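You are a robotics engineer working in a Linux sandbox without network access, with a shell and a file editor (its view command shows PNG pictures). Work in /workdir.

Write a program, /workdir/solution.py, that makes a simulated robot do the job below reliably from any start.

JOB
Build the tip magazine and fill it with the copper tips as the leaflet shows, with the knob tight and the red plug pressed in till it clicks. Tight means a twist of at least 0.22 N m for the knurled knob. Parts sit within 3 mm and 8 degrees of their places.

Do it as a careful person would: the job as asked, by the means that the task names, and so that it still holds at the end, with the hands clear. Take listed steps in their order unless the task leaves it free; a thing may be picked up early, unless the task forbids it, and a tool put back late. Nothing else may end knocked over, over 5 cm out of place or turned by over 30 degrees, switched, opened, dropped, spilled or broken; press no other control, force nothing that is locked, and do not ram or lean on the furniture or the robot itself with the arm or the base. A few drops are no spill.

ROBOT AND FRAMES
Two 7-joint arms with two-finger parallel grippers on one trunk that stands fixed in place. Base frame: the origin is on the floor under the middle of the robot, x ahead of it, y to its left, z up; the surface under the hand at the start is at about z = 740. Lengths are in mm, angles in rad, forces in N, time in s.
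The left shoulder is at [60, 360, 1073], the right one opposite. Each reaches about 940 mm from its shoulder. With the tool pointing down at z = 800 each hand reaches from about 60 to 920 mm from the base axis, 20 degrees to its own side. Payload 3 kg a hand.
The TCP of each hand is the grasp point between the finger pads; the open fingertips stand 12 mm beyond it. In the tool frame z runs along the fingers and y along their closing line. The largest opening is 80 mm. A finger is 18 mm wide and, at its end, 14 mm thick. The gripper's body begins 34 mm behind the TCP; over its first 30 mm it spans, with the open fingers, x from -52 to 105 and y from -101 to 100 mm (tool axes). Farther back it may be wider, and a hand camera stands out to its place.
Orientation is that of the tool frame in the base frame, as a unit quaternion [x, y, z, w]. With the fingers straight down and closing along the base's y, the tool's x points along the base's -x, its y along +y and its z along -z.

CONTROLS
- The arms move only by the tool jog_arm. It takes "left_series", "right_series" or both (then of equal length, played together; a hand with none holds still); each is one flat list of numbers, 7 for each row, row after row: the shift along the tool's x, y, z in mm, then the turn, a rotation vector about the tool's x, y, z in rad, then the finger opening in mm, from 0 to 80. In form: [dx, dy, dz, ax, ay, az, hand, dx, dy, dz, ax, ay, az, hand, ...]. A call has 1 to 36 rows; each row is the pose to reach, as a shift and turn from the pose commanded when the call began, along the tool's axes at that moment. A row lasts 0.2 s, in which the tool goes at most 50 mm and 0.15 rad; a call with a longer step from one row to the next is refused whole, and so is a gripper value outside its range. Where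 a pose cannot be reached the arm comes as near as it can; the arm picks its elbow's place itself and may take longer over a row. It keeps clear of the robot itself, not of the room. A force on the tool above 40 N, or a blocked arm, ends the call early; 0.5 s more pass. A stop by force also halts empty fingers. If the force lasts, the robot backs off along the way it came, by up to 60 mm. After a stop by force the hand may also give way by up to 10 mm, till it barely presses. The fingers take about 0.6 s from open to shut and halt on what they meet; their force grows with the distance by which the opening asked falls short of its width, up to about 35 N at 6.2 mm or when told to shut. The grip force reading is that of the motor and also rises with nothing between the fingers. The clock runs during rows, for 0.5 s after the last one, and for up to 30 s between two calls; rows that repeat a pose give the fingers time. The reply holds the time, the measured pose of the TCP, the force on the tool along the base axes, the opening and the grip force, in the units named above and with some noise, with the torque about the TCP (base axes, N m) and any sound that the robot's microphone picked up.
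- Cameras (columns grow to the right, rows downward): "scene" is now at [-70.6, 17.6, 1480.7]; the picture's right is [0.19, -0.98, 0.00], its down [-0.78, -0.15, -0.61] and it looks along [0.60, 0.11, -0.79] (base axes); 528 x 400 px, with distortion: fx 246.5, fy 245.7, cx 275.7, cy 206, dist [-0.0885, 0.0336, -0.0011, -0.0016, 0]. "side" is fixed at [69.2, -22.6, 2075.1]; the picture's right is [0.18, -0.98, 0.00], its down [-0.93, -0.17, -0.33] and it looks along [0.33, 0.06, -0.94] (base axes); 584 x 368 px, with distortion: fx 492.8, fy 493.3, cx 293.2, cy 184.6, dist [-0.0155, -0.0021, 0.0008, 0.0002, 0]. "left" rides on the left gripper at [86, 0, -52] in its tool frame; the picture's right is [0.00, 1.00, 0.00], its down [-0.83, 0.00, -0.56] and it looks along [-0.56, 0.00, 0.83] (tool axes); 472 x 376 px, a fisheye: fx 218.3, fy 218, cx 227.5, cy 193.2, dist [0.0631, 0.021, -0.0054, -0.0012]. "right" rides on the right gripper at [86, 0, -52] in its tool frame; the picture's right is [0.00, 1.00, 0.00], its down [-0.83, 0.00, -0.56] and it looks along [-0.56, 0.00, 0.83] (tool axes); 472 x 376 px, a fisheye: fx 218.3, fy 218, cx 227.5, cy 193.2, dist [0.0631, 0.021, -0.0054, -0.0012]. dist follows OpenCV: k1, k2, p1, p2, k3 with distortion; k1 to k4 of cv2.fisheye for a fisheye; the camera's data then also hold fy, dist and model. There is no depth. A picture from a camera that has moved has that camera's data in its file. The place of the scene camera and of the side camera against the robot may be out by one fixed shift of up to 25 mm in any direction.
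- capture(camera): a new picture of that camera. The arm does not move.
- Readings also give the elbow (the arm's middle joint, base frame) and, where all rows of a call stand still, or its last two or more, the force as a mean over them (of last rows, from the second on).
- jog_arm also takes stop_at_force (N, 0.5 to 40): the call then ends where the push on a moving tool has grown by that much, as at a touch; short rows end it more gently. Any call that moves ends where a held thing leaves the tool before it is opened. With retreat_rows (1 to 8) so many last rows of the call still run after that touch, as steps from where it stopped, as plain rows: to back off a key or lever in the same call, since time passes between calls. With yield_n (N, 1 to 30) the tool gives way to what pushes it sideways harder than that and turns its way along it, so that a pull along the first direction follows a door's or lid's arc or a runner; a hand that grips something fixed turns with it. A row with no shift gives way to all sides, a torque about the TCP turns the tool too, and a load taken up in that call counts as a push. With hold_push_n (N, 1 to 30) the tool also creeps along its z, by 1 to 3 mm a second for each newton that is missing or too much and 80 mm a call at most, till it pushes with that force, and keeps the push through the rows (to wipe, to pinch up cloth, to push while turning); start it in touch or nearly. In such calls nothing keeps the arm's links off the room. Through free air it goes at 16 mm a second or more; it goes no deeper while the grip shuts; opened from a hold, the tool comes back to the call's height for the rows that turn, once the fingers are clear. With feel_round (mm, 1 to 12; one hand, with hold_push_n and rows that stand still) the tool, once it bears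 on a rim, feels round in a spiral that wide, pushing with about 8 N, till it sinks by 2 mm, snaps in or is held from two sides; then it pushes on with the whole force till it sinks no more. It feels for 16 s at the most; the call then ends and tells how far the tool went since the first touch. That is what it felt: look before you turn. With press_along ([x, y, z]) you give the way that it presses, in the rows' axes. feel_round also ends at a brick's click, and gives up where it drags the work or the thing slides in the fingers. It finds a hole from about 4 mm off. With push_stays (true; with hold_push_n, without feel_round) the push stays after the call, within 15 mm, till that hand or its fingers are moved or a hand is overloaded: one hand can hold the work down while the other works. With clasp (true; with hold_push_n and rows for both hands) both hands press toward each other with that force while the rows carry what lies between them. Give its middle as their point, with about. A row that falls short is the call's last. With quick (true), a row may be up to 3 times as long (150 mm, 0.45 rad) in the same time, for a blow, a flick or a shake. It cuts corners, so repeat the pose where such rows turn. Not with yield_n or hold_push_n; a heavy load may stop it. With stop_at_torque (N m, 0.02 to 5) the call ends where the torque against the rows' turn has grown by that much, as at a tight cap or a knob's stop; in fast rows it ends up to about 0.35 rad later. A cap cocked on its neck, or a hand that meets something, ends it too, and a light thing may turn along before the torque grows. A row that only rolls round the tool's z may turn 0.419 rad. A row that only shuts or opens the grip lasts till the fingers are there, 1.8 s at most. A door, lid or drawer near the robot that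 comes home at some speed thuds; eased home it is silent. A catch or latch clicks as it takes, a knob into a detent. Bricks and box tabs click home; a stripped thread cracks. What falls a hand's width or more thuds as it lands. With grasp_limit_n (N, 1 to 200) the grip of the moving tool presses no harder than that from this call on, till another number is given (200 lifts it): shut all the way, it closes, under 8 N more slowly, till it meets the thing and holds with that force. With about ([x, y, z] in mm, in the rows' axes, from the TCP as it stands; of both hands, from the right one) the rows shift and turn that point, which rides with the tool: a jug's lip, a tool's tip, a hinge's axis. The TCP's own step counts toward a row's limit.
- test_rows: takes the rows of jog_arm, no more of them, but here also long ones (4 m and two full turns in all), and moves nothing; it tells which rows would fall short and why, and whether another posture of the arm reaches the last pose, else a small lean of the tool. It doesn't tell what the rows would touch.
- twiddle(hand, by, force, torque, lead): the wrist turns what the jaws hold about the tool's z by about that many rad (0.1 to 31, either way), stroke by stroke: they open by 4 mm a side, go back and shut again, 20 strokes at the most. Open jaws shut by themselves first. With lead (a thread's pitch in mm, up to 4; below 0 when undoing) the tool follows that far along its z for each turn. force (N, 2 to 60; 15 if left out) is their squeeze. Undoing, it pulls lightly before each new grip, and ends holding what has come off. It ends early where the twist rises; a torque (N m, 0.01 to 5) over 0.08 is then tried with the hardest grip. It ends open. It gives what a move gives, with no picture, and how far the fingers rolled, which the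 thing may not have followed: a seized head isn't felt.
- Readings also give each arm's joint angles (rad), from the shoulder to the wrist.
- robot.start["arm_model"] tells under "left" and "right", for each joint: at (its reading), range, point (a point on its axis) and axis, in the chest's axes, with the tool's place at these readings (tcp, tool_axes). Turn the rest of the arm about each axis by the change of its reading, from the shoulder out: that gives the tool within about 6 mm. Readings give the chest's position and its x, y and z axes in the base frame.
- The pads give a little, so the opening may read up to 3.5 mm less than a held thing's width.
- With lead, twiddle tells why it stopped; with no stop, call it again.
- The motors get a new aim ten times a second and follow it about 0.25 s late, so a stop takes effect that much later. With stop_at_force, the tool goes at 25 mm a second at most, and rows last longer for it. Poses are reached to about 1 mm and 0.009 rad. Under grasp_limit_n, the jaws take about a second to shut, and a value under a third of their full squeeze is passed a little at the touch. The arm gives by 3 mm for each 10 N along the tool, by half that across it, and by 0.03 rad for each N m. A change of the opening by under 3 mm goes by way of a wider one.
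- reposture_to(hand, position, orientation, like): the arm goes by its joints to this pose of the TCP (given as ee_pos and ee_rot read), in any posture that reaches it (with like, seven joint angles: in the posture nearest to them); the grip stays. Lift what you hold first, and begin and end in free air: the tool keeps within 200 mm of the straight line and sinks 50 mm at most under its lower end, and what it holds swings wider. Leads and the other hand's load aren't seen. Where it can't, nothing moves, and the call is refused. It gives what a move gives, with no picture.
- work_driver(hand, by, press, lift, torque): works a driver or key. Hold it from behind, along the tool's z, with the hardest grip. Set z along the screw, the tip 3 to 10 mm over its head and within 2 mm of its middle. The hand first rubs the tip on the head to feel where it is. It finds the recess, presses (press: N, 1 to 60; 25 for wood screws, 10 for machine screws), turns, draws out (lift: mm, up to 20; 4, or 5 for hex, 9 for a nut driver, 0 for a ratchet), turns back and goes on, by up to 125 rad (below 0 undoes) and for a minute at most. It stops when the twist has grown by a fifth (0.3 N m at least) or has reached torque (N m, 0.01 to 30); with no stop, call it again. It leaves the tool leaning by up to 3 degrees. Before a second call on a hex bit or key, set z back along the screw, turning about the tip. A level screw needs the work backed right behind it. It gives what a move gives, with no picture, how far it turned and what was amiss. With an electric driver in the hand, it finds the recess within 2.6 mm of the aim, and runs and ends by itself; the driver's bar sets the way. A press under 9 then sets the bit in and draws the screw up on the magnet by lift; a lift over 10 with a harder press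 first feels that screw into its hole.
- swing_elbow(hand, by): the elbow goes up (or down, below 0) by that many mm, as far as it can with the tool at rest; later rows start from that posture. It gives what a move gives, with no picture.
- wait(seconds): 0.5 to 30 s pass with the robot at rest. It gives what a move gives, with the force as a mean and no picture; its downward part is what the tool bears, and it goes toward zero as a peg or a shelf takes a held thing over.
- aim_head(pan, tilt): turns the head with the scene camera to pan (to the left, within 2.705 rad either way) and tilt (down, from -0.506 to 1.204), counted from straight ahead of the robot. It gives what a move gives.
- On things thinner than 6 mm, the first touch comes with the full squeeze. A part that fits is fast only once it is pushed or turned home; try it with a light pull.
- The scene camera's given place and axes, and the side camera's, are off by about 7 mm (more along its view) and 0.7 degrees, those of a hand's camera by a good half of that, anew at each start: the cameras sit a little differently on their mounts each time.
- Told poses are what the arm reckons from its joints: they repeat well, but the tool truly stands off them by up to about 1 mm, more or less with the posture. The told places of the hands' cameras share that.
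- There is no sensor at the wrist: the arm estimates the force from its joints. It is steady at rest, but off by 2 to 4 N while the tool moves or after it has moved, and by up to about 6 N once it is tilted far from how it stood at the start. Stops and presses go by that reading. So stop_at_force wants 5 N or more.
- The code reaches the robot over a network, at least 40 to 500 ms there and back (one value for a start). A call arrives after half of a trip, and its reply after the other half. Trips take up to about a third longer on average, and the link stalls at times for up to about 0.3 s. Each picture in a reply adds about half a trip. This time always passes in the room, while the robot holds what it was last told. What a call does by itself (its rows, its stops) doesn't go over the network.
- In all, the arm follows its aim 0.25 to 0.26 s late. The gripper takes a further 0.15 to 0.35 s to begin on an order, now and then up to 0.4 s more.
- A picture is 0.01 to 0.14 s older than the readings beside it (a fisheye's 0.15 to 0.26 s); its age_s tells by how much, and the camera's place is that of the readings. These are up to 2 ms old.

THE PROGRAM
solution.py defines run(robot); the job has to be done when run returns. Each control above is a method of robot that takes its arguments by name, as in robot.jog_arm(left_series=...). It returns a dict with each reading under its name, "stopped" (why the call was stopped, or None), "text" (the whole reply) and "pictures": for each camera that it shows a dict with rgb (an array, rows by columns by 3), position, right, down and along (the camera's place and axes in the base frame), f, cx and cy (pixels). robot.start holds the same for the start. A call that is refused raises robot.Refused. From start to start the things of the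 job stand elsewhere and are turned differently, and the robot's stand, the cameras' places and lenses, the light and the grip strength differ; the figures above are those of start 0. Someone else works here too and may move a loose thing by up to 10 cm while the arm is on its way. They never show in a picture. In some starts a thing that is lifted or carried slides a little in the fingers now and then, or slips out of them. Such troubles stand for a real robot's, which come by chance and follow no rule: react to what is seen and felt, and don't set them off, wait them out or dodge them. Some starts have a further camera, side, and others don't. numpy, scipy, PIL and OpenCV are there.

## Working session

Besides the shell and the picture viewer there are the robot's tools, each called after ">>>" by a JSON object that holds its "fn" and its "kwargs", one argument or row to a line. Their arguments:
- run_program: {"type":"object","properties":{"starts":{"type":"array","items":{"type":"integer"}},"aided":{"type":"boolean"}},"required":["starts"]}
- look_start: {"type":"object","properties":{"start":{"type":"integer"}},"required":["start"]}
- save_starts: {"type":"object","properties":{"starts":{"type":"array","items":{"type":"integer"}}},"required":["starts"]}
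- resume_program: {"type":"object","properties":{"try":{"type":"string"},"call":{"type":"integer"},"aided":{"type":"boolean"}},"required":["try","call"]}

Start 0 reads:
t: 0.0
left_ee_pos: [552.7, 199.5, 1010.4]
left_ee_rot: [0.0, 1.0, 0.001, -0.001]
left_force: [0.0, 0.0, 0.0]
left_ft_torque: [0.0, 0.0, 0.0]
left_grip_width: 80.0
left_grasp_force: 0.0
left_joint angles: [0.229, -0.014, 0.087, 2.251, 0.002, 0.906, 0.314]
left_elbow: [133.8, 336.0, 1390.0]
right_ee_pos: [507.9, -224.1, 1036.4]
right_ee_rot: [-0.001, 1.0, 0.0, 0.0]
right_force: [0.0, 0.0, 0.0]
right_ft_torque: [0.0, 0.0, 0.0]
right_grip_width: 80.0
right_grasp_force: 0.1
right_joint angles: [0.175, -0.197, 0.117, 2.386, 0.028, 0.951, 0.272]
right_elbow: [76.0, -347.0, 1398.9]
chest position: [-0.1, -0.1, 1073.1]
chest axes: [[1.0, 0.0004, 0.0], [-0.0004, 1.0, 0.0], [0.0, 0.0, 1.0]]
head pan, tilt: [0.187, 0.913]
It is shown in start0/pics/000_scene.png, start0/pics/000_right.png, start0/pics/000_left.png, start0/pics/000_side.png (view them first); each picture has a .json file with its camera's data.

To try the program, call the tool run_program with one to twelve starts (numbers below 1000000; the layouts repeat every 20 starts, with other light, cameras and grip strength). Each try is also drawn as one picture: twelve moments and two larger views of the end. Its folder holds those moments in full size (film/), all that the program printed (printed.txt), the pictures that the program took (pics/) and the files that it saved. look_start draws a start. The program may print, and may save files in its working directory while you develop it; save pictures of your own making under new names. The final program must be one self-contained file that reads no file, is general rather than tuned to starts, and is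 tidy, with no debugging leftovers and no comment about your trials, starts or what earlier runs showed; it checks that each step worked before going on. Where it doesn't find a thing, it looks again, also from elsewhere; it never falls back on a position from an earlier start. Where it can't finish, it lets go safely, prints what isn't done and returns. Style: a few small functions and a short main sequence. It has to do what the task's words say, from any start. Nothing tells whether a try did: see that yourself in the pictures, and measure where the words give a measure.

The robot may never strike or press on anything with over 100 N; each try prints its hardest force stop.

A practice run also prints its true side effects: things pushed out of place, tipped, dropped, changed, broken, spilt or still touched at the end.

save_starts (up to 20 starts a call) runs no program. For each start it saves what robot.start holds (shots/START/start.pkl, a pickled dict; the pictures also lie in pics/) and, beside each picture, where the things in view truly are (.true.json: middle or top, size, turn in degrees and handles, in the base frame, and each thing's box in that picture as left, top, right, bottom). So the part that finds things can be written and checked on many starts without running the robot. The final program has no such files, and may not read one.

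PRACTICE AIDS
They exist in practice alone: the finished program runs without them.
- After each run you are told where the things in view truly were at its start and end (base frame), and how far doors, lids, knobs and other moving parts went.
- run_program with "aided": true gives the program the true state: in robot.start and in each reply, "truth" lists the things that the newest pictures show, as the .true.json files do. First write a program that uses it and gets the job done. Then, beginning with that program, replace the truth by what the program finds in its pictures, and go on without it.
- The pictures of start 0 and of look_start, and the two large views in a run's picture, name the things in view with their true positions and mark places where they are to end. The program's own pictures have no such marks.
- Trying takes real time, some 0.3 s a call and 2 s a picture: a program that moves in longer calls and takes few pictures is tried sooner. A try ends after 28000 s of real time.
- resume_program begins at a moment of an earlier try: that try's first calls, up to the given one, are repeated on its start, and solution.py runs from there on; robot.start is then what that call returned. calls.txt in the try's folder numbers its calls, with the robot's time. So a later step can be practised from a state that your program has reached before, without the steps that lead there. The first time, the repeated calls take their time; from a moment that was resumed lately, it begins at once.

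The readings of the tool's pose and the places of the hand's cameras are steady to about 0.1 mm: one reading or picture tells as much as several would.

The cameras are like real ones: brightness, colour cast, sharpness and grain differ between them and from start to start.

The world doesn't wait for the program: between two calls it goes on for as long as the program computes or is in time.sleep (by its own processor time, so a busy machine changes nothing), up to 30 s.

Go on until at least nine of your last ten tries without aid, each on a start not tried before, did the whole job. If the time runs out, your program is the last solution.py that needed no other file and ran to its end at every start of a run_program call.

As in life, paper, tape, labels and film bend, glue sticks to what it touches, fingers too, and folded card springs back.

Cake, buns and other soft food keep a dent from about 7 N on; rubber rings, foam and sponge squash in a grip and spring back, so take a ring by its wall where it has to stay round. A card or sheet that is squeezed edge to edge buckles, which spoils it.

```bash
cd /workdir; ls -laR . | head -50; cat start0/pics/*.json
```

```text
.:
total 16
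drwxr-xr-x  4 agent agent 4096 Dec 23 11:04 .
drwxr-xr-x 22 root  root  4096 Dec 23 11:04 ..
drwxr-xr-x  2 agent agent 4096 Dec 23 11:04 pics
drwxr-xr-x  3 agent agent 4096 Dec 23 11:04 start0

./pics:
total 8
drwxr-xr-x 2 agent agent 4096 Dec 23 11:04 .
drwxr-xr-x 4 agent agent 4096 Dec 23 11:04 ..

./start0:
total 12
drwxr-xr-x 3 agent agent 4096 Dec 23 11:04 .
drwxr-xr-x 4 agent agent 4096 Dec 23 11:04 ..
drwxr-xr-x 2 agent agent 4096 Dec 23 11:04 pics

./start0/pics:
total 1152
drwxr-xr-x 2 agent agent   4096 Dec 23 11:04 .
drwxr-xr-x 3 agent agent   4096 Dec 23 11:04 ..
-rw-r--r-- 1 agent agent    270 Jan  1  1970 000_left.json
-rw-r--r-- 1 agent agent 259676 Jan  1  1970 000_left.png
-rw-r--r-- 1 agent agent    270 Jan  1  1970 000_right.json
-rw-r--r-- 1 agent agent 266530 Jan  1  1970 000_right.png
-rw-r--r-- 1 agent agent    273 Jan  1  1970 000_scene.json
-rw-r--r-- 1 agent agent 289082 Jan  1  1970 000_scene.png
-rw-r--r-- 1 agent agent    274 Jan  1  1970 000_side.json
-rw-r--r-- 1 agent agent 330973 Jan  1  1970 000_side.png
{"position": [465.4, 199.6, 1063.4], "right": [-0.0009, 1.0, 0.0016], "down": [0.8275, -0.0002, 0.5614], "along": [0.5614, 0.0018, -0.8275], "f": 218.3, "cx": 227.5, "cy": 193.2, "fy": 218.0, "dist": [0.0631, 0.021, -0.0054, -0.0012], "model": "fisheye", "age_s": 0.215}{"position": [421.5, -224.1, 1088.6], "right": [-0.0018, 1.0, 0.0005], "down": [0.8263, 0.0013, 0.5632], "along": [0.5632, 0.0014, -0.8263], "f": 218.3, "cx": 227.5, "cy": 193.2, "fy": 218.0, "dist": [0.0631, 0.021, -0.0054, -0.0012], "model": "fisheye", "age_s": 0.243}{"position": [-70.6, 17.6, 1480.7], "right": [0.1857, -0.9826, 0.0], "down": [-0.7779, -0.147, -0.611], "along": [0.6004, 0.1135, -0.7916], "f": 246.5, "cx": 275.7, "cy": 206.0, "fy": 245.7, "dist": [-0.0885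, 0.0336, -0.0011, -0.0016, 0], "model": "radial", "age_s": 0.114}{"position": [69.2, -22.6, 2075.1], "right": [0.1846, -0.9828, 0.0], "down": [-0.9274, -0.1742, -0.3309], "along": [0.3252, 0.0611, -0.9437], "f": 492.8, "cx": 293.2, "cy": 184.6, "fy": 493.3, "dist": [-0.0155, -0.0021, 0.0008, 0.0002, 0], "model": "radial", "age_s": 0.128}
```

View /workdir/start0/pics/000_scene.png

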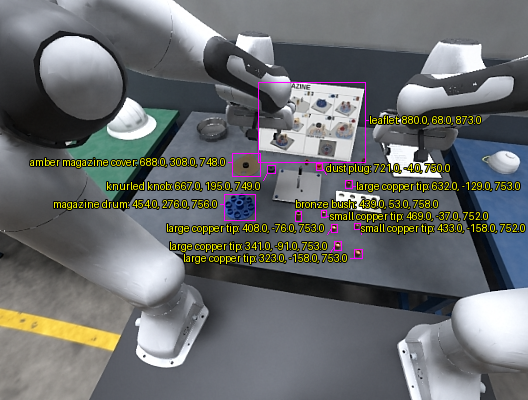

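View /workdir/start0/pics/000_right.png

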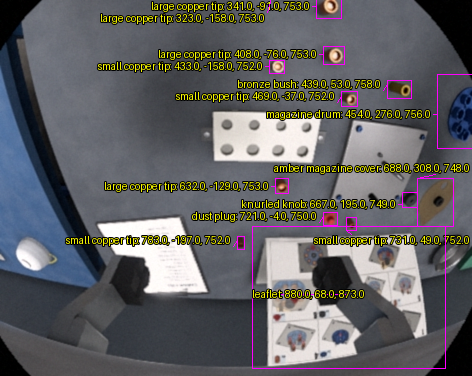

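View /workdir/start0/pics/000_left.png

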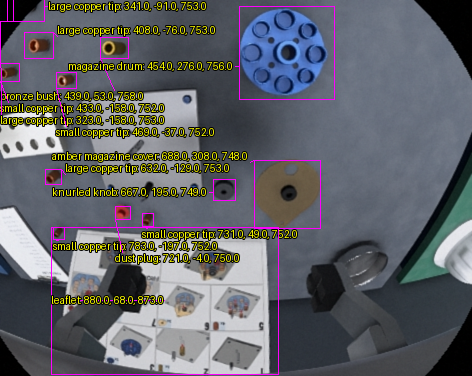

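View /workdir/start0/pics/000_side.png

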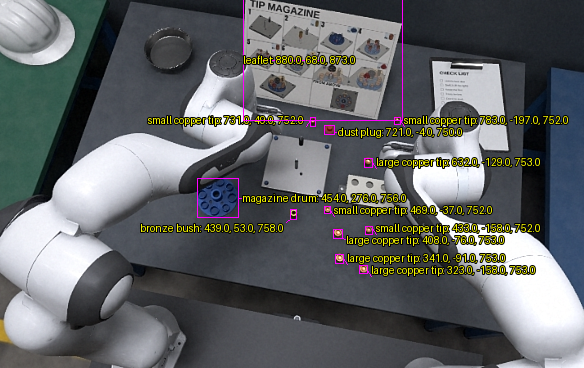

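>>> {"fn": "save_starts", "kwargs": {
  "starts": [0,1,2,3,4,5,6,7,8,9,10,11,12,13,14,15,16,17,18,19]
}}

```text
shots/0: start.pkl, pics/000_scene.true.json, pics/000_right.true.json, pics/000_left.true.json, pics/000_side.true.json
shots/1: start.pkl, pics/000_scene.true.json, pics/000_right.true.json, pics/000_left.true.json, pics/000_side.true.json
shots/2: start.pkl, pics/000_scene.true.json, pics/000_right.true.json, pics/000_left.true.json, pics/000_side.true.json
shots/3: start.pkl, pics/000_scene.true.json, pics/000_right.true.json, pics/000_left.true.json, pics/000_side.true.json
shots/4: start.pkl, pics/000_scene.true.json, pics/000_right.true.json, pics/000_left.true.json, pics/000_side.true.json
shots/5: start.pkl, pics/000_scene.true.json, pics/000_right.true.json, pics/000_left.true.json, pics/000_side.true.json
shots/6: start.pkl, pics/000_scene.true.json, pics/000_right.true.json, pics/000_left.true.json, pics/000_side.true.json
shots/7: start.pkl, pics/000_scene.true.json, pics/000_right.true.json, pics/000_left.true.json, pics/000_side.true.json
shots/8: start.pkl, pics/000_scene.true.json, pics/000_right.true.json, pics/000_left.true.json, pics/000_side.true.json
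shots/9: start.pkl, pics/000_scene.true.json, pics/000_right.true.json, pics/000_left.true.json, pics/000_side.true.json
shots/10: start.pkl, pics/000_scene.true.json, pics/000_right.true.json, pics/000_left.true.json, pics/000_side.true.json
shots/11: start.pkl, pics/000_scene.true.json, pics/000_right.true.json, pics/000_left.true.json, pics/000_side.true.json
shots/12: start.pkl, pics/000_scene.true.json, pics/000_right.true.json, pics/000_left.true.json, pics/000_side.true.json
shots/13: start.pkl, pics/000_scene.true.json, pics/000_right.true.json, pics/000_left.true.json, pics/000_side.true.json
shots/14: start.pkl, pics/000_scene.true.json, pics/000_right.true.json, pics/000_left.true.json, pics/000_side.true.json
shots/15: start.pkl, pics/000_scene.true.json, pics/000_right.true.json, pics/000_left.true.json, pics/000_side.true.json
shots/16: start.pkl, pics/000_scene.true.json, pics/000_right.true.json, pics/000_left.true.json, pics/000_side.true.json
shots/17: start.pkl, pics/000_scene.true.json, pics/000_right.true.json, pics/000_left.true.json, pics/000_side.true.json
shots/18: start.pkl, pics/000_scene.true.json, pics/000_right.true.json, pics/000_left.true.json, pics/000_side.true.json
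shots/19: start.pkl, pics/000_scene.true.json, pics/000_right.true.json, pics/000_left.true.json, pics/000_side.true.json
```

```bash
cd /workdir; ls -R shots | head -40; ls pics | head; nproc; free -g; python3 -c "import cv2,scipy,numpy;print(cv2.__version__,scipy.__version__,numpy.__version__)"; python3 --version; pip list 2>/dev/null
```

```text
shots:
0
1
10
11
12
13
14
15
16
17
18
19
2
3
4
5
6
7
8
9

shots/0:
pics
start.pkl

shots/0/pics:
000_left.json
000_left.png
000_left.true.json
000_right.json
000_right.png
000_right.true.json
000_scene.json
000_scene.png
000_scene.true.json
000_side.json
000_side.png
000_side.true.json

2
               total        used        free      shared  buff/cache   available
Mem:               3           0           3           0           0           3
Swap:              0           0           0
4.12.0 1.16.1 2.3.5
Python 3.13.15
```

```bash
cd /workdir; for c in scene right left side; do echo $c; cat shots/0/pics/000_$c.true.json; echo; done; python3 -c "
import pickle
d=pickle.load(open('shots/0/start.pkl','rb'))
for k,v in d.items():
    if k!='pictures': print(k,repr(v))
for k,v in d['pictures'].items(): print(k,{a:(b if a!='rgb' else b.shape) for a,b in v.items()})
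"
```

```text
scene
{"time_s": 0.0, "things": [{"name": "bronze bush", "centre": [439.0, 53.0, 758.0], "size": [18.0, 17.0, 36.0], "yaw": -79.0, "tilt": 0, "foot_top_z": [740.0, 776.0], "box": [295, 211, 301, 221]}, {"name": "magazine drum", "centre": [454.0, 276.0, 756.0], "size": [114.0, 114.0, 32.0], "yaw": -177.0, "tilt": 0, "foot_top_z": [740.0, 772.0], "box": [224, 194, 255, 220]}, {"name": "large copper tip", "centre": [408.0, -76.0, 753.0], "size": [20.0, 20.0, 27.0], "yaw": 74.0, "tilt": 0, "foot_top_z": [740.0, 767.0], "box": [331, 224, 337, 232]}, {"name": "small copper tip", "centre": [433.0, -158.0, 752.0], "size": [16.0, 16.0, 25.0], "yaw": -17.0, "tilt": 0, "foot_top_z": [740.0, 765.0], "box": [354, 223, 360, 229]}, {"name": "large copper tip", "centre": [341.0, -91.0, 753.0], "size": [20.0, 20.0, 27.0], "yaw": -89.0, "tilt": 0, "foot_top_z": [740.0, 767.0], "box": [334, 241, 341, 250]}, {"name": "small copper tip", "centre": [731.0, 49.0, 752.0], "size": [16.0, 16.0, 25.0], "yaw": 121.0, "tilt": 0, "foot_top_z": [740.0, 765.0]}, {"name": "large copper tip", "centre": [632.0, -129.0, 753.0], "size": [20.0, 20.0, 27.0], "yaw": -18.0, "tilt": 0, "foot_top_z": [740.0, 767.0], "box": [345, 180, 352, 188]}, {"name": "small copper tip", "centre": [783.0, -197.0, 752.0], "size": [16.0, 16.0, 25.0], "yaw": 176.0, "tilt": 0, "foot_top_z": [740.0, 765.0]}, {"name": "large copper tip", "centre": [323.0, -158.0, 753.0], "size": [20.0, 20.0, 27.0], "yaw": 157.0, "tilt": 0, "foot_top_z": [740.0, 767.0], "box": [354, 249, 362, 258]}, {"name": "small copper tip", "centre": [469.0, -37.0, 752.0], "size": [16.0, 16.0, 25.0], "yaw": -1.0, "tilt": 0, "foot_top_z": [740.0, 765.0], "box": [321, 210, 326, 217]}, {"name": "amber magazine cover", "centre": [688.0, 308.0, 748.0],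 "size": [118.0, 143.0, 16.0], "yaw": -89.0, "tilt": 0, "foot_top_z": [740.0, 756.0], "box": [232, 153, 260, 176]}, {"name": "knurled knob", "centre": [667.0, 195.0, 749.0], "size": [34.0, 34.0, 19.0], "yaw": 100.0, "tilt": 0, "foot_top_z": [740.0, 759.0], "box": [267, 165, 275, 173]}, {"name": "dust plug", "centre": [721.0, -4.0, 750.0], "size": [30.0, 30.0, 21.0], "yaw": 51.0, "tilt": 0, "foot_top_z": [740.0, 761.0], "box": [316, 163, 322, 170]}, {"name": "leaflet", "centre": [880.0, 68.0, 873.0], "size": [420.0, 193.0, 265.0], "yaw": -92.0, "tilt": 0, "foot_top_z": [740.0, 1005.0], "box": [258, 82, 365, 162]}]}
right
{"time_s": 0.0, "things": [{"name": "bronze bush", "centre": [439.0, 53.0, 758.0], "size": [18.0, 17.0, 36.0], "yaw": -79.0, "tilt": 0, "foot_top_z": [740.0, 776.0], "box": [387, 80, 411, 98]}, {"name": "magazine drum", "centre": [454.0, 276.0, 756.0], "size": [114.0, 114.0, 32.0], "yaw": -177.0, "tilt": 0, "foot_top_z": [740.0, 772.0], "box": [437, 74, 494, 148]}, {"name": "large copper tip", "centre": [408.0, -76.0, 753.0], "size": [20.0, 20.0, 27.0], "yaw": 74.0, "tilt": 0, "foot_top_z": [740.0, 767.0], "box": [323, 46, 344, 64]}, {"name": "small copper tip", "centre": [433.0, -158.0, 752.0], "size": [16.0, 16.0, 25.0], "yaw": -17.0, "tilt": 0, "foot_top_z": [740.0, 765.0], "box": [269, 60, 284, 73]}, {"name": "large copper tip", "centre": [341.0, -91.0, 753.0], "size": [20.0, 20.0, 27.0], "yaw": -89.0, "tilt": 0, "foot_top_z": [740.0, 767.0], "box": [316, -4, 341, 18]}, {"name": "small copper tip", "centre": [731.0, 49.0, 752.0], "size": [16.0, 16.0, 25.0], "yaw": 121.0, "tilt": 0, "foot_top_z": [740.0, 765.0], "box": [346, 217, 356, 230]}, {"name": "large copper tip", "centre": [632.0, -129.0, 753.0], "size": [20.0, 20.0, 27.0], "yaw": -18.0, "tilt":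 0, "foot_top_z": [740.0, 767.0], "box": [275, 178, 288, 193]}, {"name": "small copper tip", "centre": [783.0, -197.0, 752.0], "size": [16.0, 16.0, 25.0], "yaw": 176.0, "tilt": 0, "foot_top_z": [740.0, 765.0], "box": [237, 236, 244, 249]}, {"name": "large copper tip", "centre": [323.0, -158.0, 753.0], "size": [20.0, 20.0, 27.0], "yaw": 157.0, "tilt": 0, "foot_top_z": [740.0, 767.0], "box": [271, -23, 293, -2]}, {"name": "small copper tip", "centre": [469.0, -37.0, 752.0], "size": [16.0, 16.0, 25.0], "yaw": -1.0, "tilt": 0, "foot_top_z": [740.0, 765.0], "box": [341, 91, 357, 106]}, {"name": "amber magazine cover", "centre": [688.0, 308.0, 748.0], "size": [118.0, 143.0, 16.0], "yaw": -89.0, "tilt": 0, "foot_top_z": [740.0, 756.0], "box": [417, 178, 453, 226]}, {"name": "knurled knob", "centre": [667.0, 195.0, 749.0], "size": [34.0, 34.0, 19.0], "yaw": 100.0, "tilt": 0, "foot_top_z": [740.0, 759.0], "box": [402, 192, 417, 207]}, {"name": "dust plug", "centre": [721.0, -4.0, 750.0], "size": [30.0, 30.0, 21.0], "yaw": 51.0, "tilt": 0, "foot_top_z": [740.0, 761.0], "box": [323, 212, 337, 225]}, {"name": "leaflet", "centre": [880.0, 68.0, 873.0], "size": [420.0, 193.0, 265.0], "yaw": -92.0, "tilt": 0, "foot_top_z": [740.0, 1005.0], "box": [252, 226, 445, 368]}]}
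left
{"time_s": 0.0, "things": [{"name": "bronze bush", "centre": [439.0, 53.0, 758.0], "size": [18.0, 17.0, 36.0], "yaw": -79.0, "tilt": 0, "foot_top_z": [740.0, 776.0], "box": [100, 37, 128, 58]}, {"name": "magazine drum", "centre": [454.0, 276.0, 756.0], "size": [114.0, 114.0, 32.0], "yaw": -177.0, "tilt": 0, "foot_top_z": [740.0, 772.0], "box": [239, 6, 334, 99]}, {"name": "large copper tip", "centre": [408.0, -76.0, 753.0], "size": [20.0, 20.0, 27.0], "yaw": 74.0, "tilt": 0, "foot_top_z": [740.0, 767.0], "box": [24, 32, 53, 58]}, {"name": "small copper tip", "centre": [433.0, -158.0, 752.0], "size": [16.0, 16.0, 25.0], "yaw": -17.0, "tilt": 0, "foot_top_z": [740.0, 765.0], "box": [-2, 63, 19, 81]}, {"name": "large copper tip", "centre": [341.0, -91.0, 753.0], "size": [20.0, 20.0, 27.0], "yaw": -89.0, "tilt": 0, "foot_top_z": [740.0, 767.0], "box": [7, -14, 44, 21]}, {"name": "small copper tip", "centre": [731.0, 49.0, 752.0], "size": [16.0, 16.0, 25.0], "yaw": 121.0, "tilt": 0, "foot_top_z": [740.0, 765.0], "box": [142, 213, 153, 226]}, {"name": "large copper tip", "centre": [632.0, -129.0, 753.0], "size": [20.0, 20.0, 27.0], "yaw": -18.0, "tilt": 0, "foot_top_z": [740.0, 767.0], "box": [45, 169, 61, 184]}, {"name": "small copper tip", "centre": [783.0, -197.0, 752.0], "size": [16.0, 16.0, 25.0], "yaw": 176.0, "tilt": 0, "foot_top_z": [740.0, 765.0], "box": [53, 227, 64, 239]}, {"name": "large copper tip", "centre": [323.0, -158.0, 753.0], "size": [20.0, 20.0, 27.0], "yaw": 157.0, "tilt": 0, "foot_top_z": [740.0, 767.0], "box": [-11, -7, 13, 21]}, {"name": "small copper tip", "centre": [469.0, -37.0, 752.0], "size": [16.0, 16.0, 25.0], "yaw": -1.0, "tilt": 0, "foot_top_z": [740.0, 765.0], "box": [56, 72, 76, 88]}, {"name": "amber magazine cover", "centre": [688.0, 308.0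, 748.0], "size": [118.0, 143.0, 16.0], "yaw": -89.0, "tilt": 0, "foot_top_z": [740.0, 756.0], "box": [254, 160, 320, 228]}, {"name": "knurled knob", "centre": [667.0, 195.0, 749.0], "size": [34.0, 34.0, 19.0], "yaw": 100.0, "tilt": 0, "foot_top_z": [740.0, 759.0], "box": [213, 179, 235, 200]}, {"name": "dust plug", "centre": [721.0, -4.0, 750.0], "size": [30.0, 30.0, 21.0], "yaw": 51.0, "tilt": 0, "foot_top_z": [740.0, 761.0], "box": [115, 206, 130, 219]}, {"name": "leaflet", "centre": [880.0, 68.0, 873.0], "size": [420.0, 193.0, 265.0], "yaw": -92.0, "tilt": 0, "foot_top_z": [740.0, 1005.0], "box": [51, 227, 278, 374]}]}
side
{"time_s": 0.0, "things": [{"name": "bronze bush", "centre": [439.0, 53.0, 758.0], "size": [18.0, 17.0, 36.0], "yaw": -79.0, "tilt": 0, "foot_top_z": [740.0, 776.0], "box": [290, 209, 296, 219]}, {"name": "magazine drum", "centre": [454.0, 276.0, 756.0], "size": [114.0, 114.0, 32.0], "yaw": -177.0, "tilt": 0, "foot_top_z": [740.0, 772.0], "box": [197, 178, 238, 217]}, {"name": "large copper tip", "centre": [408.0, -76.0, 753.0], "size": [20.0, 20.0, 27.0], "yaw": 74.0, "tilt": 0, "foot_top_z": [740.0, 767.0], "box": [333, 229, 342, 238]}, {"name": "small copper tip", "centre": [433.0, -158.0, 752.0], "size": [16.0, 16.0, 25.0], "yaw": -17.0, "tilt": 0, "foot_top_z": [740.0, 765.0], "box": [365, 226, 372, 234]}, {"name": "large copper tip", "centre": [341.0, -91.0, 753.0], "size": [20.0, 20.0, 27.0], "yaw": -89.0, "tilt": 0, "foot_top_z": [740.0, 767.0], "box": [335, 254, 343, 263]}, {"name": "small copper tip", "centre": [731.0, 49.0, 752.0], "size": [16.0, 16.0, 25.0], "yaw": 121.0, "tilt": 0, "foot_top_z": [740.0, 765.0], "box": [310, 117, 315, 126]}, {"name": "large copper tip", "centre": [632.0, -129.0, 753.0], "size": [20.0, 20.0, 27.0], "yaw":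 -18.0, "tilt": 0, "foot_top_z": [740.0, 767.0], "box": [364, 158, 372, 167]}, {"name": "small copper tip", "centre": [783.0, -197.0, 752.0], "size": [16.0, 16.0, 25.0], "yaw": 176.0, "tilt": 0, "foot_top_z": [740.0, 765.0], "box": [394, 117, 400, 124]}, {"name": "large copper tip", "centre": [323.0, -158.0, 753.0], "size": [20.0, 20.0, 27.0], "yaw": 157.0, "tilt": 0, "foot_top_z": [740.0, 767.0], "box": [359, 265, 367, 273]}, {"name": "small copper tip", "centre": [469.0, -37.0, 752.0], "size": [16.0, 16.0, 25.0], "yaw": -1.0, "tilt": 0, "foot_top_z": [740.0, 765.0], "box": [324, 206, 330, 213]}, {"name": "amber magazine cover", "centre": [688.0, 308.0, 748.0], "size": [118.0, 143.0, 16.0], "yaw": -89.0, "tilt": 0, "foot_top_z": [740.0, 756.0]}, {"name": "knurled knob", "centre": [667.0, 195.0, 749.0], "size": [34.0, 34.0, 19.0], "yaw": 100.0, "tilt": 0, "foot_top_z": [740.0, 759.0]}, {"name": "dust plug", "centre": [721.0, -4.0, 750.0], "size": [30.0, 30.0, 21.0], "yaw": 51.0, "tilt": 0, "foot_top_z": [740.0, 761.0], "box": [324, 125, 334, 134]}, {"name": "leaflet", "centre": [880.0, 68.0, 873.0], "size": [420.0, 193.0, 265.0], "yaw": -92.0, "tilt": 0, "foot_top_z": [740.0, 1005.0], "box": [243, -4, 402, 120]}]}
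stopped None
text 't: 0.0\nleft_ee_pos: [552.7, 199.5, 1010.4]\nleft_ee_rot: [0.0, 1.0, 0.001, -0.001]\nleft_force: [0.0, 0.0, 0.0]\nleft_ft_torque: [0.0, 0.0, 0.0]\nleft_grip_width: 80.0\nleft_grasp_force: 0.0\nleft_joint angles: [0.229, -0.014, 0.087, 2.251, 0.002, 0.906, 0.314]\nleft_elbow: [133.8, 336.0, 1390.0]\nright_ee_pos: [507.9, -224.1, 1036.4]\nright_ee_rot: [-0.001, 1.0, 0.0, 0.0]\nright_force: [0.0, 0.0, 0.0]\nright_ft_torque: [0.0, 0.0, 0.0]\nright_grip_width: 80.0\nright_grasp_force: 0.1\nright_joint angles: [0.175, -0.197, 0.117, 2.386, 0.028, 0.951, 0.272]\nright_elbow: [76.0, -347.0, 1398.9]\nchest position: [-0.1, -0.1, 1073.1]\nchest axes: [[1.0, 0.0004, 0.0], [-0.0004, 1.0, 0.0], [0.0, 0.0, 1.0]]\nhead pan, tilt: [0.187, 0.913]'
t 0.0
left_ee_pos [552.7, 199.5, 1010.4]
left_ee_rot [0.0, 1.0, 0.001, -0.001]
left_force [0.0, 0.0, 0.0]
left_ft_torque [0.0, 0.0, 0.0]
left_grip_width 80.0
left_grasp_force 0.0
left_joint angles [0.229, -0.014, 0.087, 2.251, 0.002, 0.906, 0.314]
left_elbow [133.8, 336.0, 1390.0]
right_ee_pos [507.9, -224.1, 1036.4]
right_ee_rot [-0.001, 1.0, 0.0, 0.0]
right_force [0.0, 0.0, 0.0]
right_ft_torque [0.0, 0.0, 0.0]
right_grip_width 80.0
right_grasp_force 0.1
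right_joint angles [0.175, -0.197, 0.117, 2.386, 0.028, 0.951, 0.272]
right_elbow [76.0, -347.0, 1398.9]
chest position [-0.1, -0.1, 1073.1]
chest axes [[1.0, 0.0004, 0.0], [-0.0004, 1.0, 0.0], [0.0, 0.0, 1.0]]
head pan, tilt [0.187, 0.913]
arm_model {'left': {'at': [0.22846, -0.01484, 0.08657, 2.25182, 0.00105, 0.90635, 0.31451], 'range': [[-2.86234, 2.86234], [-1.72788, 1.72788], [-2.86234, 2.86234], [0.10472, 3.03687], [-2.86234, 2.86234], [-0.57596, 3.12414], [-3.64774, 2.07694]], 'point': [[60.0, 360.0, 0.0], [60.0, 360.0, 0.0], [55.4, 361.1, 316.0], [133.9, 335.5, 317.2], [469.4, 226.4, 144.7], [469.4, 226.4, 144.7], [553.0, 199.3, 37.5]], 'axis': [[0.0, 0.0, -1.0], [0.2265, 0.974, 0.0], [0.0144, -0.0034, -0.9999], [0.3098, 0.9508, 0.0013], [-0.7477, 0.2428, 0.6181], [0.3092, 0.951, 0.0005], [0.0016, -0.001, 1.0]], 'slides': [False, False, False, False, False, False, False], 'tcp': [552.8, 199.4, -62.5], 'tool_axes': [[-1.0, -0.0002, 0.0016], [-0.0002, 1.0, 0.001], [-0.0016, 0.001, -1.0]]}, 'right': {'at': [0.17418, -0.19792, 0.11711, 2.38639, 0.02775, 0.95173, 0.27157], 'range': [[-2.86234, 2.86234], [-1.72788, 1.72788], [-2.86234, 2.86234], [0.10472, 3.03687], [-2.86234, 2.86234], [-0.57596, 3.12414], [-3.64774, 2.07694]], 'point': [[60.0, -360.0, 0.0], [60.0, -360.0, 0.0], [-1.2, -370.8, 309.8], [76.3, -347.4, 325.9], [422.9, -248.0, 170.4], [422.9, -248.0, 170.4], [507.7, -224.3, 63.4]], 'axis': [[0.0, 0.0, 1.0], [-0.1733, 0.9849, 0.0], [-0.1937, -0.0341, 0.9805], [-0.285, 0.9583, -0.023], [0.7845, 0.2194, -0.58], [-0.2695, 0.963, -0.0003], [0.0004, -0.0002, -1.0]], 'slides': [False, False, False, False, False, False, False], 'tcp': [507.8, -224.3, -36.6], 'tool_axes': [[-1.0, -0.0014, -0.0004], [-0.0014, 1.0, -0.0002], [0.0004, -0.0002, -1.0]]}}
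scene {'position': array([ -70.6,   17.6, 1480.7]), 'right': array([ 0.1857, -0.9826,  0.    ]), 'down': array([-0.7779, -0.147 , -0.611 ]), 'along': array([ 0.6004,  0.1135, -0.7916]), 'f': 246.5, 'cx': 275.7, 'cy': 206.0, 'fy': 245.7, 'dist': array([-0.0885,  0.0336, -0.0011, -0.0016,  0.    ]), 'model': 'radial', 'age_s': 0.114, 'rgb': (400, 528, 3)}
right {'position': array([ 421.5, -224.1, 1088.6]), 'right': array([-1.8e-03,  1.0e+00,  5.0e-04]), 'down': array([0.8263, 0.0013, 0.5632]), 'along': array([ 0.5632,  0.0014, -0.8263]), 'f': 218.3, 'cx': 227.5, 'cy': 193.2, 'fy': 218.0, 'dist': array([ 0.0631,  0.021 , -0.0054, -0.0012]), 'model': 'fisheye', 'age_s': 0.243, 'rgb': (376, 472, 3)}
left {'position': array([ 465.4,  199.6, 1063.4]), 'right': array([-9.0e-04,  1.0e+00,  1.6e-03]), 'down': array([ 8.275e-01, -2.000e-04,  5.614e-01]), 'along': array([ 0.5614,  0.0018, -0.8275]), 'f': 218.3, 'cx': 227.5, 'cy': 193.2, 'fy': 218.0, 'dist': array([ 0.0631,  0.021 , -0.0054, -0.0012]), 'model': 'fisheye', 'age_s': 0.215, 'rgb': (376, 472, 3)}
side {'position': array([  69.2,  -22.6, 2075.1]), 'right': array([ 0.1846, -0.9828,  0.    ]), 'down': array([-0.9274, -0.1742, -0.3309]), 'along': array([ 0.3252,  0.0611, -0.9437]), 'f': 492.8, 'cx': 293.2, 'cy': 184.6, 'fy': 493.3, 'dist': array([-0.0155, -0.0021,  0.0008,  0.0002,  0.    ]), 'model': 'radial', 'age_s': 0.128, 'rgb': (368, 584, 3)}
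```

```bash
cd /workdir; mkdir -p v; python3 -c "
import cv2,numpy as np
for g in range(2):
  ims=[cv2.imread(f'shots/{i}/pics/000_side.png') for i in range(g*10,g*10+10)]
  ims=[cv2.resize(i,(584,368)) for i in ims]+[np.zeros((368,584,3),np.uint8)]*2
  cv2.imwrite(f'v/side{g}.png',np.vstack([np.hstack(ims[r*3:r*3+3]) for r in range(4)]))
im=cv2.imread('shots/0/pics/000_side.png')[0:130,235:410]
cv2.imwrite('v/leaf.png',cv2.resize(im,None,fx=7,fy=7,interpolation=cv2.INTER_CUBIC))
import pickle
for i in range(20):
  d=pickle.load(open(f'shots/{i}/start.pkl','rb'))
  print(i,d['left_ee_pos'],d['right_ee_pos'],d['chest position'],[(k,v['rgb'].shape[:2],v['f']) for k,v in d['pictures'].items()])
"
```

```text
0 [552.7, 199.5, 1010.4] [507.9, -224.1, 1036.4] [-0.1, -0.1, 1073.1] [('scene', (400, 528), 246.5), ('right', (376, 472), 218.3), ('left', (376, 472), 218.3), ('side', (368, 584), 492.8)]
1 [585.7, 294.7, 1119.5] [499.9, -212.9, 1026.1] [0.1, 0.0, 1073.0] [('scene', (400, 528), 259.6), ('right', (376, 472), 218.3), ('left', (376, 472), 218.3), ('side', (368, 584), 356.9)]
2 [634.8, 208.3, 1039.1] [588.5, -262.8, 1112.0] [0.0, 0.1, 1073.1] [('scene', (400, 528), 297.2), ('right', (376, 472), 218.3), ('left', (376, 472), 218.3), ('side', (368, 584), 424.7)]
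3 [603.7, 200.3, 1015.8] [605.7, -257.1, 1067.0] [0.1, -0.0, 1073.1] [('scene', (400, 528), 296.6), ('right', (376, 472), 218.3), ('left', (376, 472), 218.3), ('side', (368, 584), 388.7)]
4 [579.2, 107.8, 1083.2] [492.2, -323.6, 1027.7] [-0.2, 0.1, 1073.0] [('scene', (400, 528), 215.6), ('right', (376, 472), 218.3), ('left', (376, 472), 218.3), ('side', (368, 584), 443.2)]
5 [623.8, 124.9, 1029.7] [588.3, -302.8, 1097.8] [0.0, -0.2, 1073.1] [('scene', (400, 528), 238.9), ('right', (376, 472), 218.3), ('left', (376, 472), 218.3), ('side', (368, 584), 418.6)]
6 [655.6, 110.2, 1043.2] [449.9, -313.4, 1041.8] [0.0, -0.0, 1072.9] [('scene', (400, 528), 265.8), ('right', (376, 472), 218.3), ('left', (376, 472), 218.3), ('side', (368, 584), 444.8)]
7 [558.1, 297.6, 1080.9] [587.9, -319.7, 1024.5] [0.0, 0.0, 1073.0] [('scene', (400, 528), 232.2), ('right', (376, 472), 218.3), ('left', (376, 472), 218.3), ('side', (368, 584), 407.6)]
8 [559.8, 178.8, 1098.7] [546.1, -323.4, 1019.8] [-0.2, -0.2, 1073.1] [('scene', (400, 528), 223.7), ('right', (376, 472), 218.3), ('left', (376, 472), 218.3), ('side', (368, 584), 389.1)]
9 [478.4, 204.7, 1076.8] [590.1, -332.3, 1042.3] [-0.0, 0.1, 1072.9] [('scene', (400, 528), 232.1), ('right', (376, 472), 218.3), ('left', (376, 472), 218.3), ('side', (368, 584), 366.7)]
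10 [461.2, 249.7, 1085.9] [663.4, -194.5, 1080.9] [0.0, -0.0, 1073.0] [('scene', (400, 528), 234.7), ('right', (376, 472), 218.3), ('left', (376, 472), 218.3), ('side', (368, 584), 402.3)]
11 [594.6, 215.4, 1095.7] [610.3, -314.3, 1100.3] [-0.1, -0.2, 1072.9] [('scene', (400, 528), 288.1), ('right', (376, 472), 218.3), ('left', (376, 472), 218.3), ('side', (368, 584), 492.8)]
12 [488.9, 212.6, 1101.1] [515.1, -210.1, 1049.2] [-0.1, -0.1, 1073.0] [('scene', (400, 528), 250.9), ('right', (376, 472), 218.3), ('left', (376, 472), 218.3), ('side', (368, 584), 492.8)]
13 [503.8, 253.2, 1077.9] [529.0, -91.4, 1029.7] [0.1, 0.1, 1072.9] [('scene', (400, 528), 235.7), ('right', (376, 472), 218.3), ('left', (376, 472), 218.3), ('side', (368, 584), 426.9)]
14 [540.4, 219.4, 1120.7] [586.7, -241.9, 1027.6] [0.1, -0.0, 1072.9] [('scene', (400, 528), 287.3), ('right', (376, 472), 218.3), ('left', (376, 472), 218.3), ('side', (368, 584), 406.3)]
15 [641.2, 132.0, 1035.2] [576.5, -320.2, 1022.4] [0.0, 0.0, 1073.1] [('scene', (400, 528), 240.5), ('right', (376, 472), 218.3), ('left', (376, 472), 218.3), ('side', (368, 584), 466.9)]
16 [584.6, 268.8, 1081.3] [485.0, -253.8, 1012.2] [0.0, 0.0, 1073.0] [('scene', (400, 528), 253.7), ('right', (376, 472), 218.3), ('left', (376, 472), 218.3), ('side', (368, 584), 391.5)]
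17 [630.7, 247.7, 1082.0] [429.4, -281.0, 1082.9] [0.0, -0.0, 1072.9] [('scene', (400, 528), 237.8), ('right', (376, 472), 218.3), ('left', (376, 472), 218.3), ('side', (368, 584), 428.9)]
18 [527.8, 250.0, 1016.8] [585.2, -235.0, 1022.8] [0.2, -0.1, 1073.0] [('scene', (400, 528), 271.9), ('right', (376, 472), 218.3), ('left', (376, 472), 218.3), ('side', (368, 584), 492.8)]
19 [556.7, 215.0, 1060.3] [513.1, -236.4, 1027.4] [0.0, -0.1, 1073.1] [('scene', (400, 528), 242.5), ('right', (376, 472), 218.3), ('left', (376, 472), 218.3), ('side', (368, 584), 396.0)]
```

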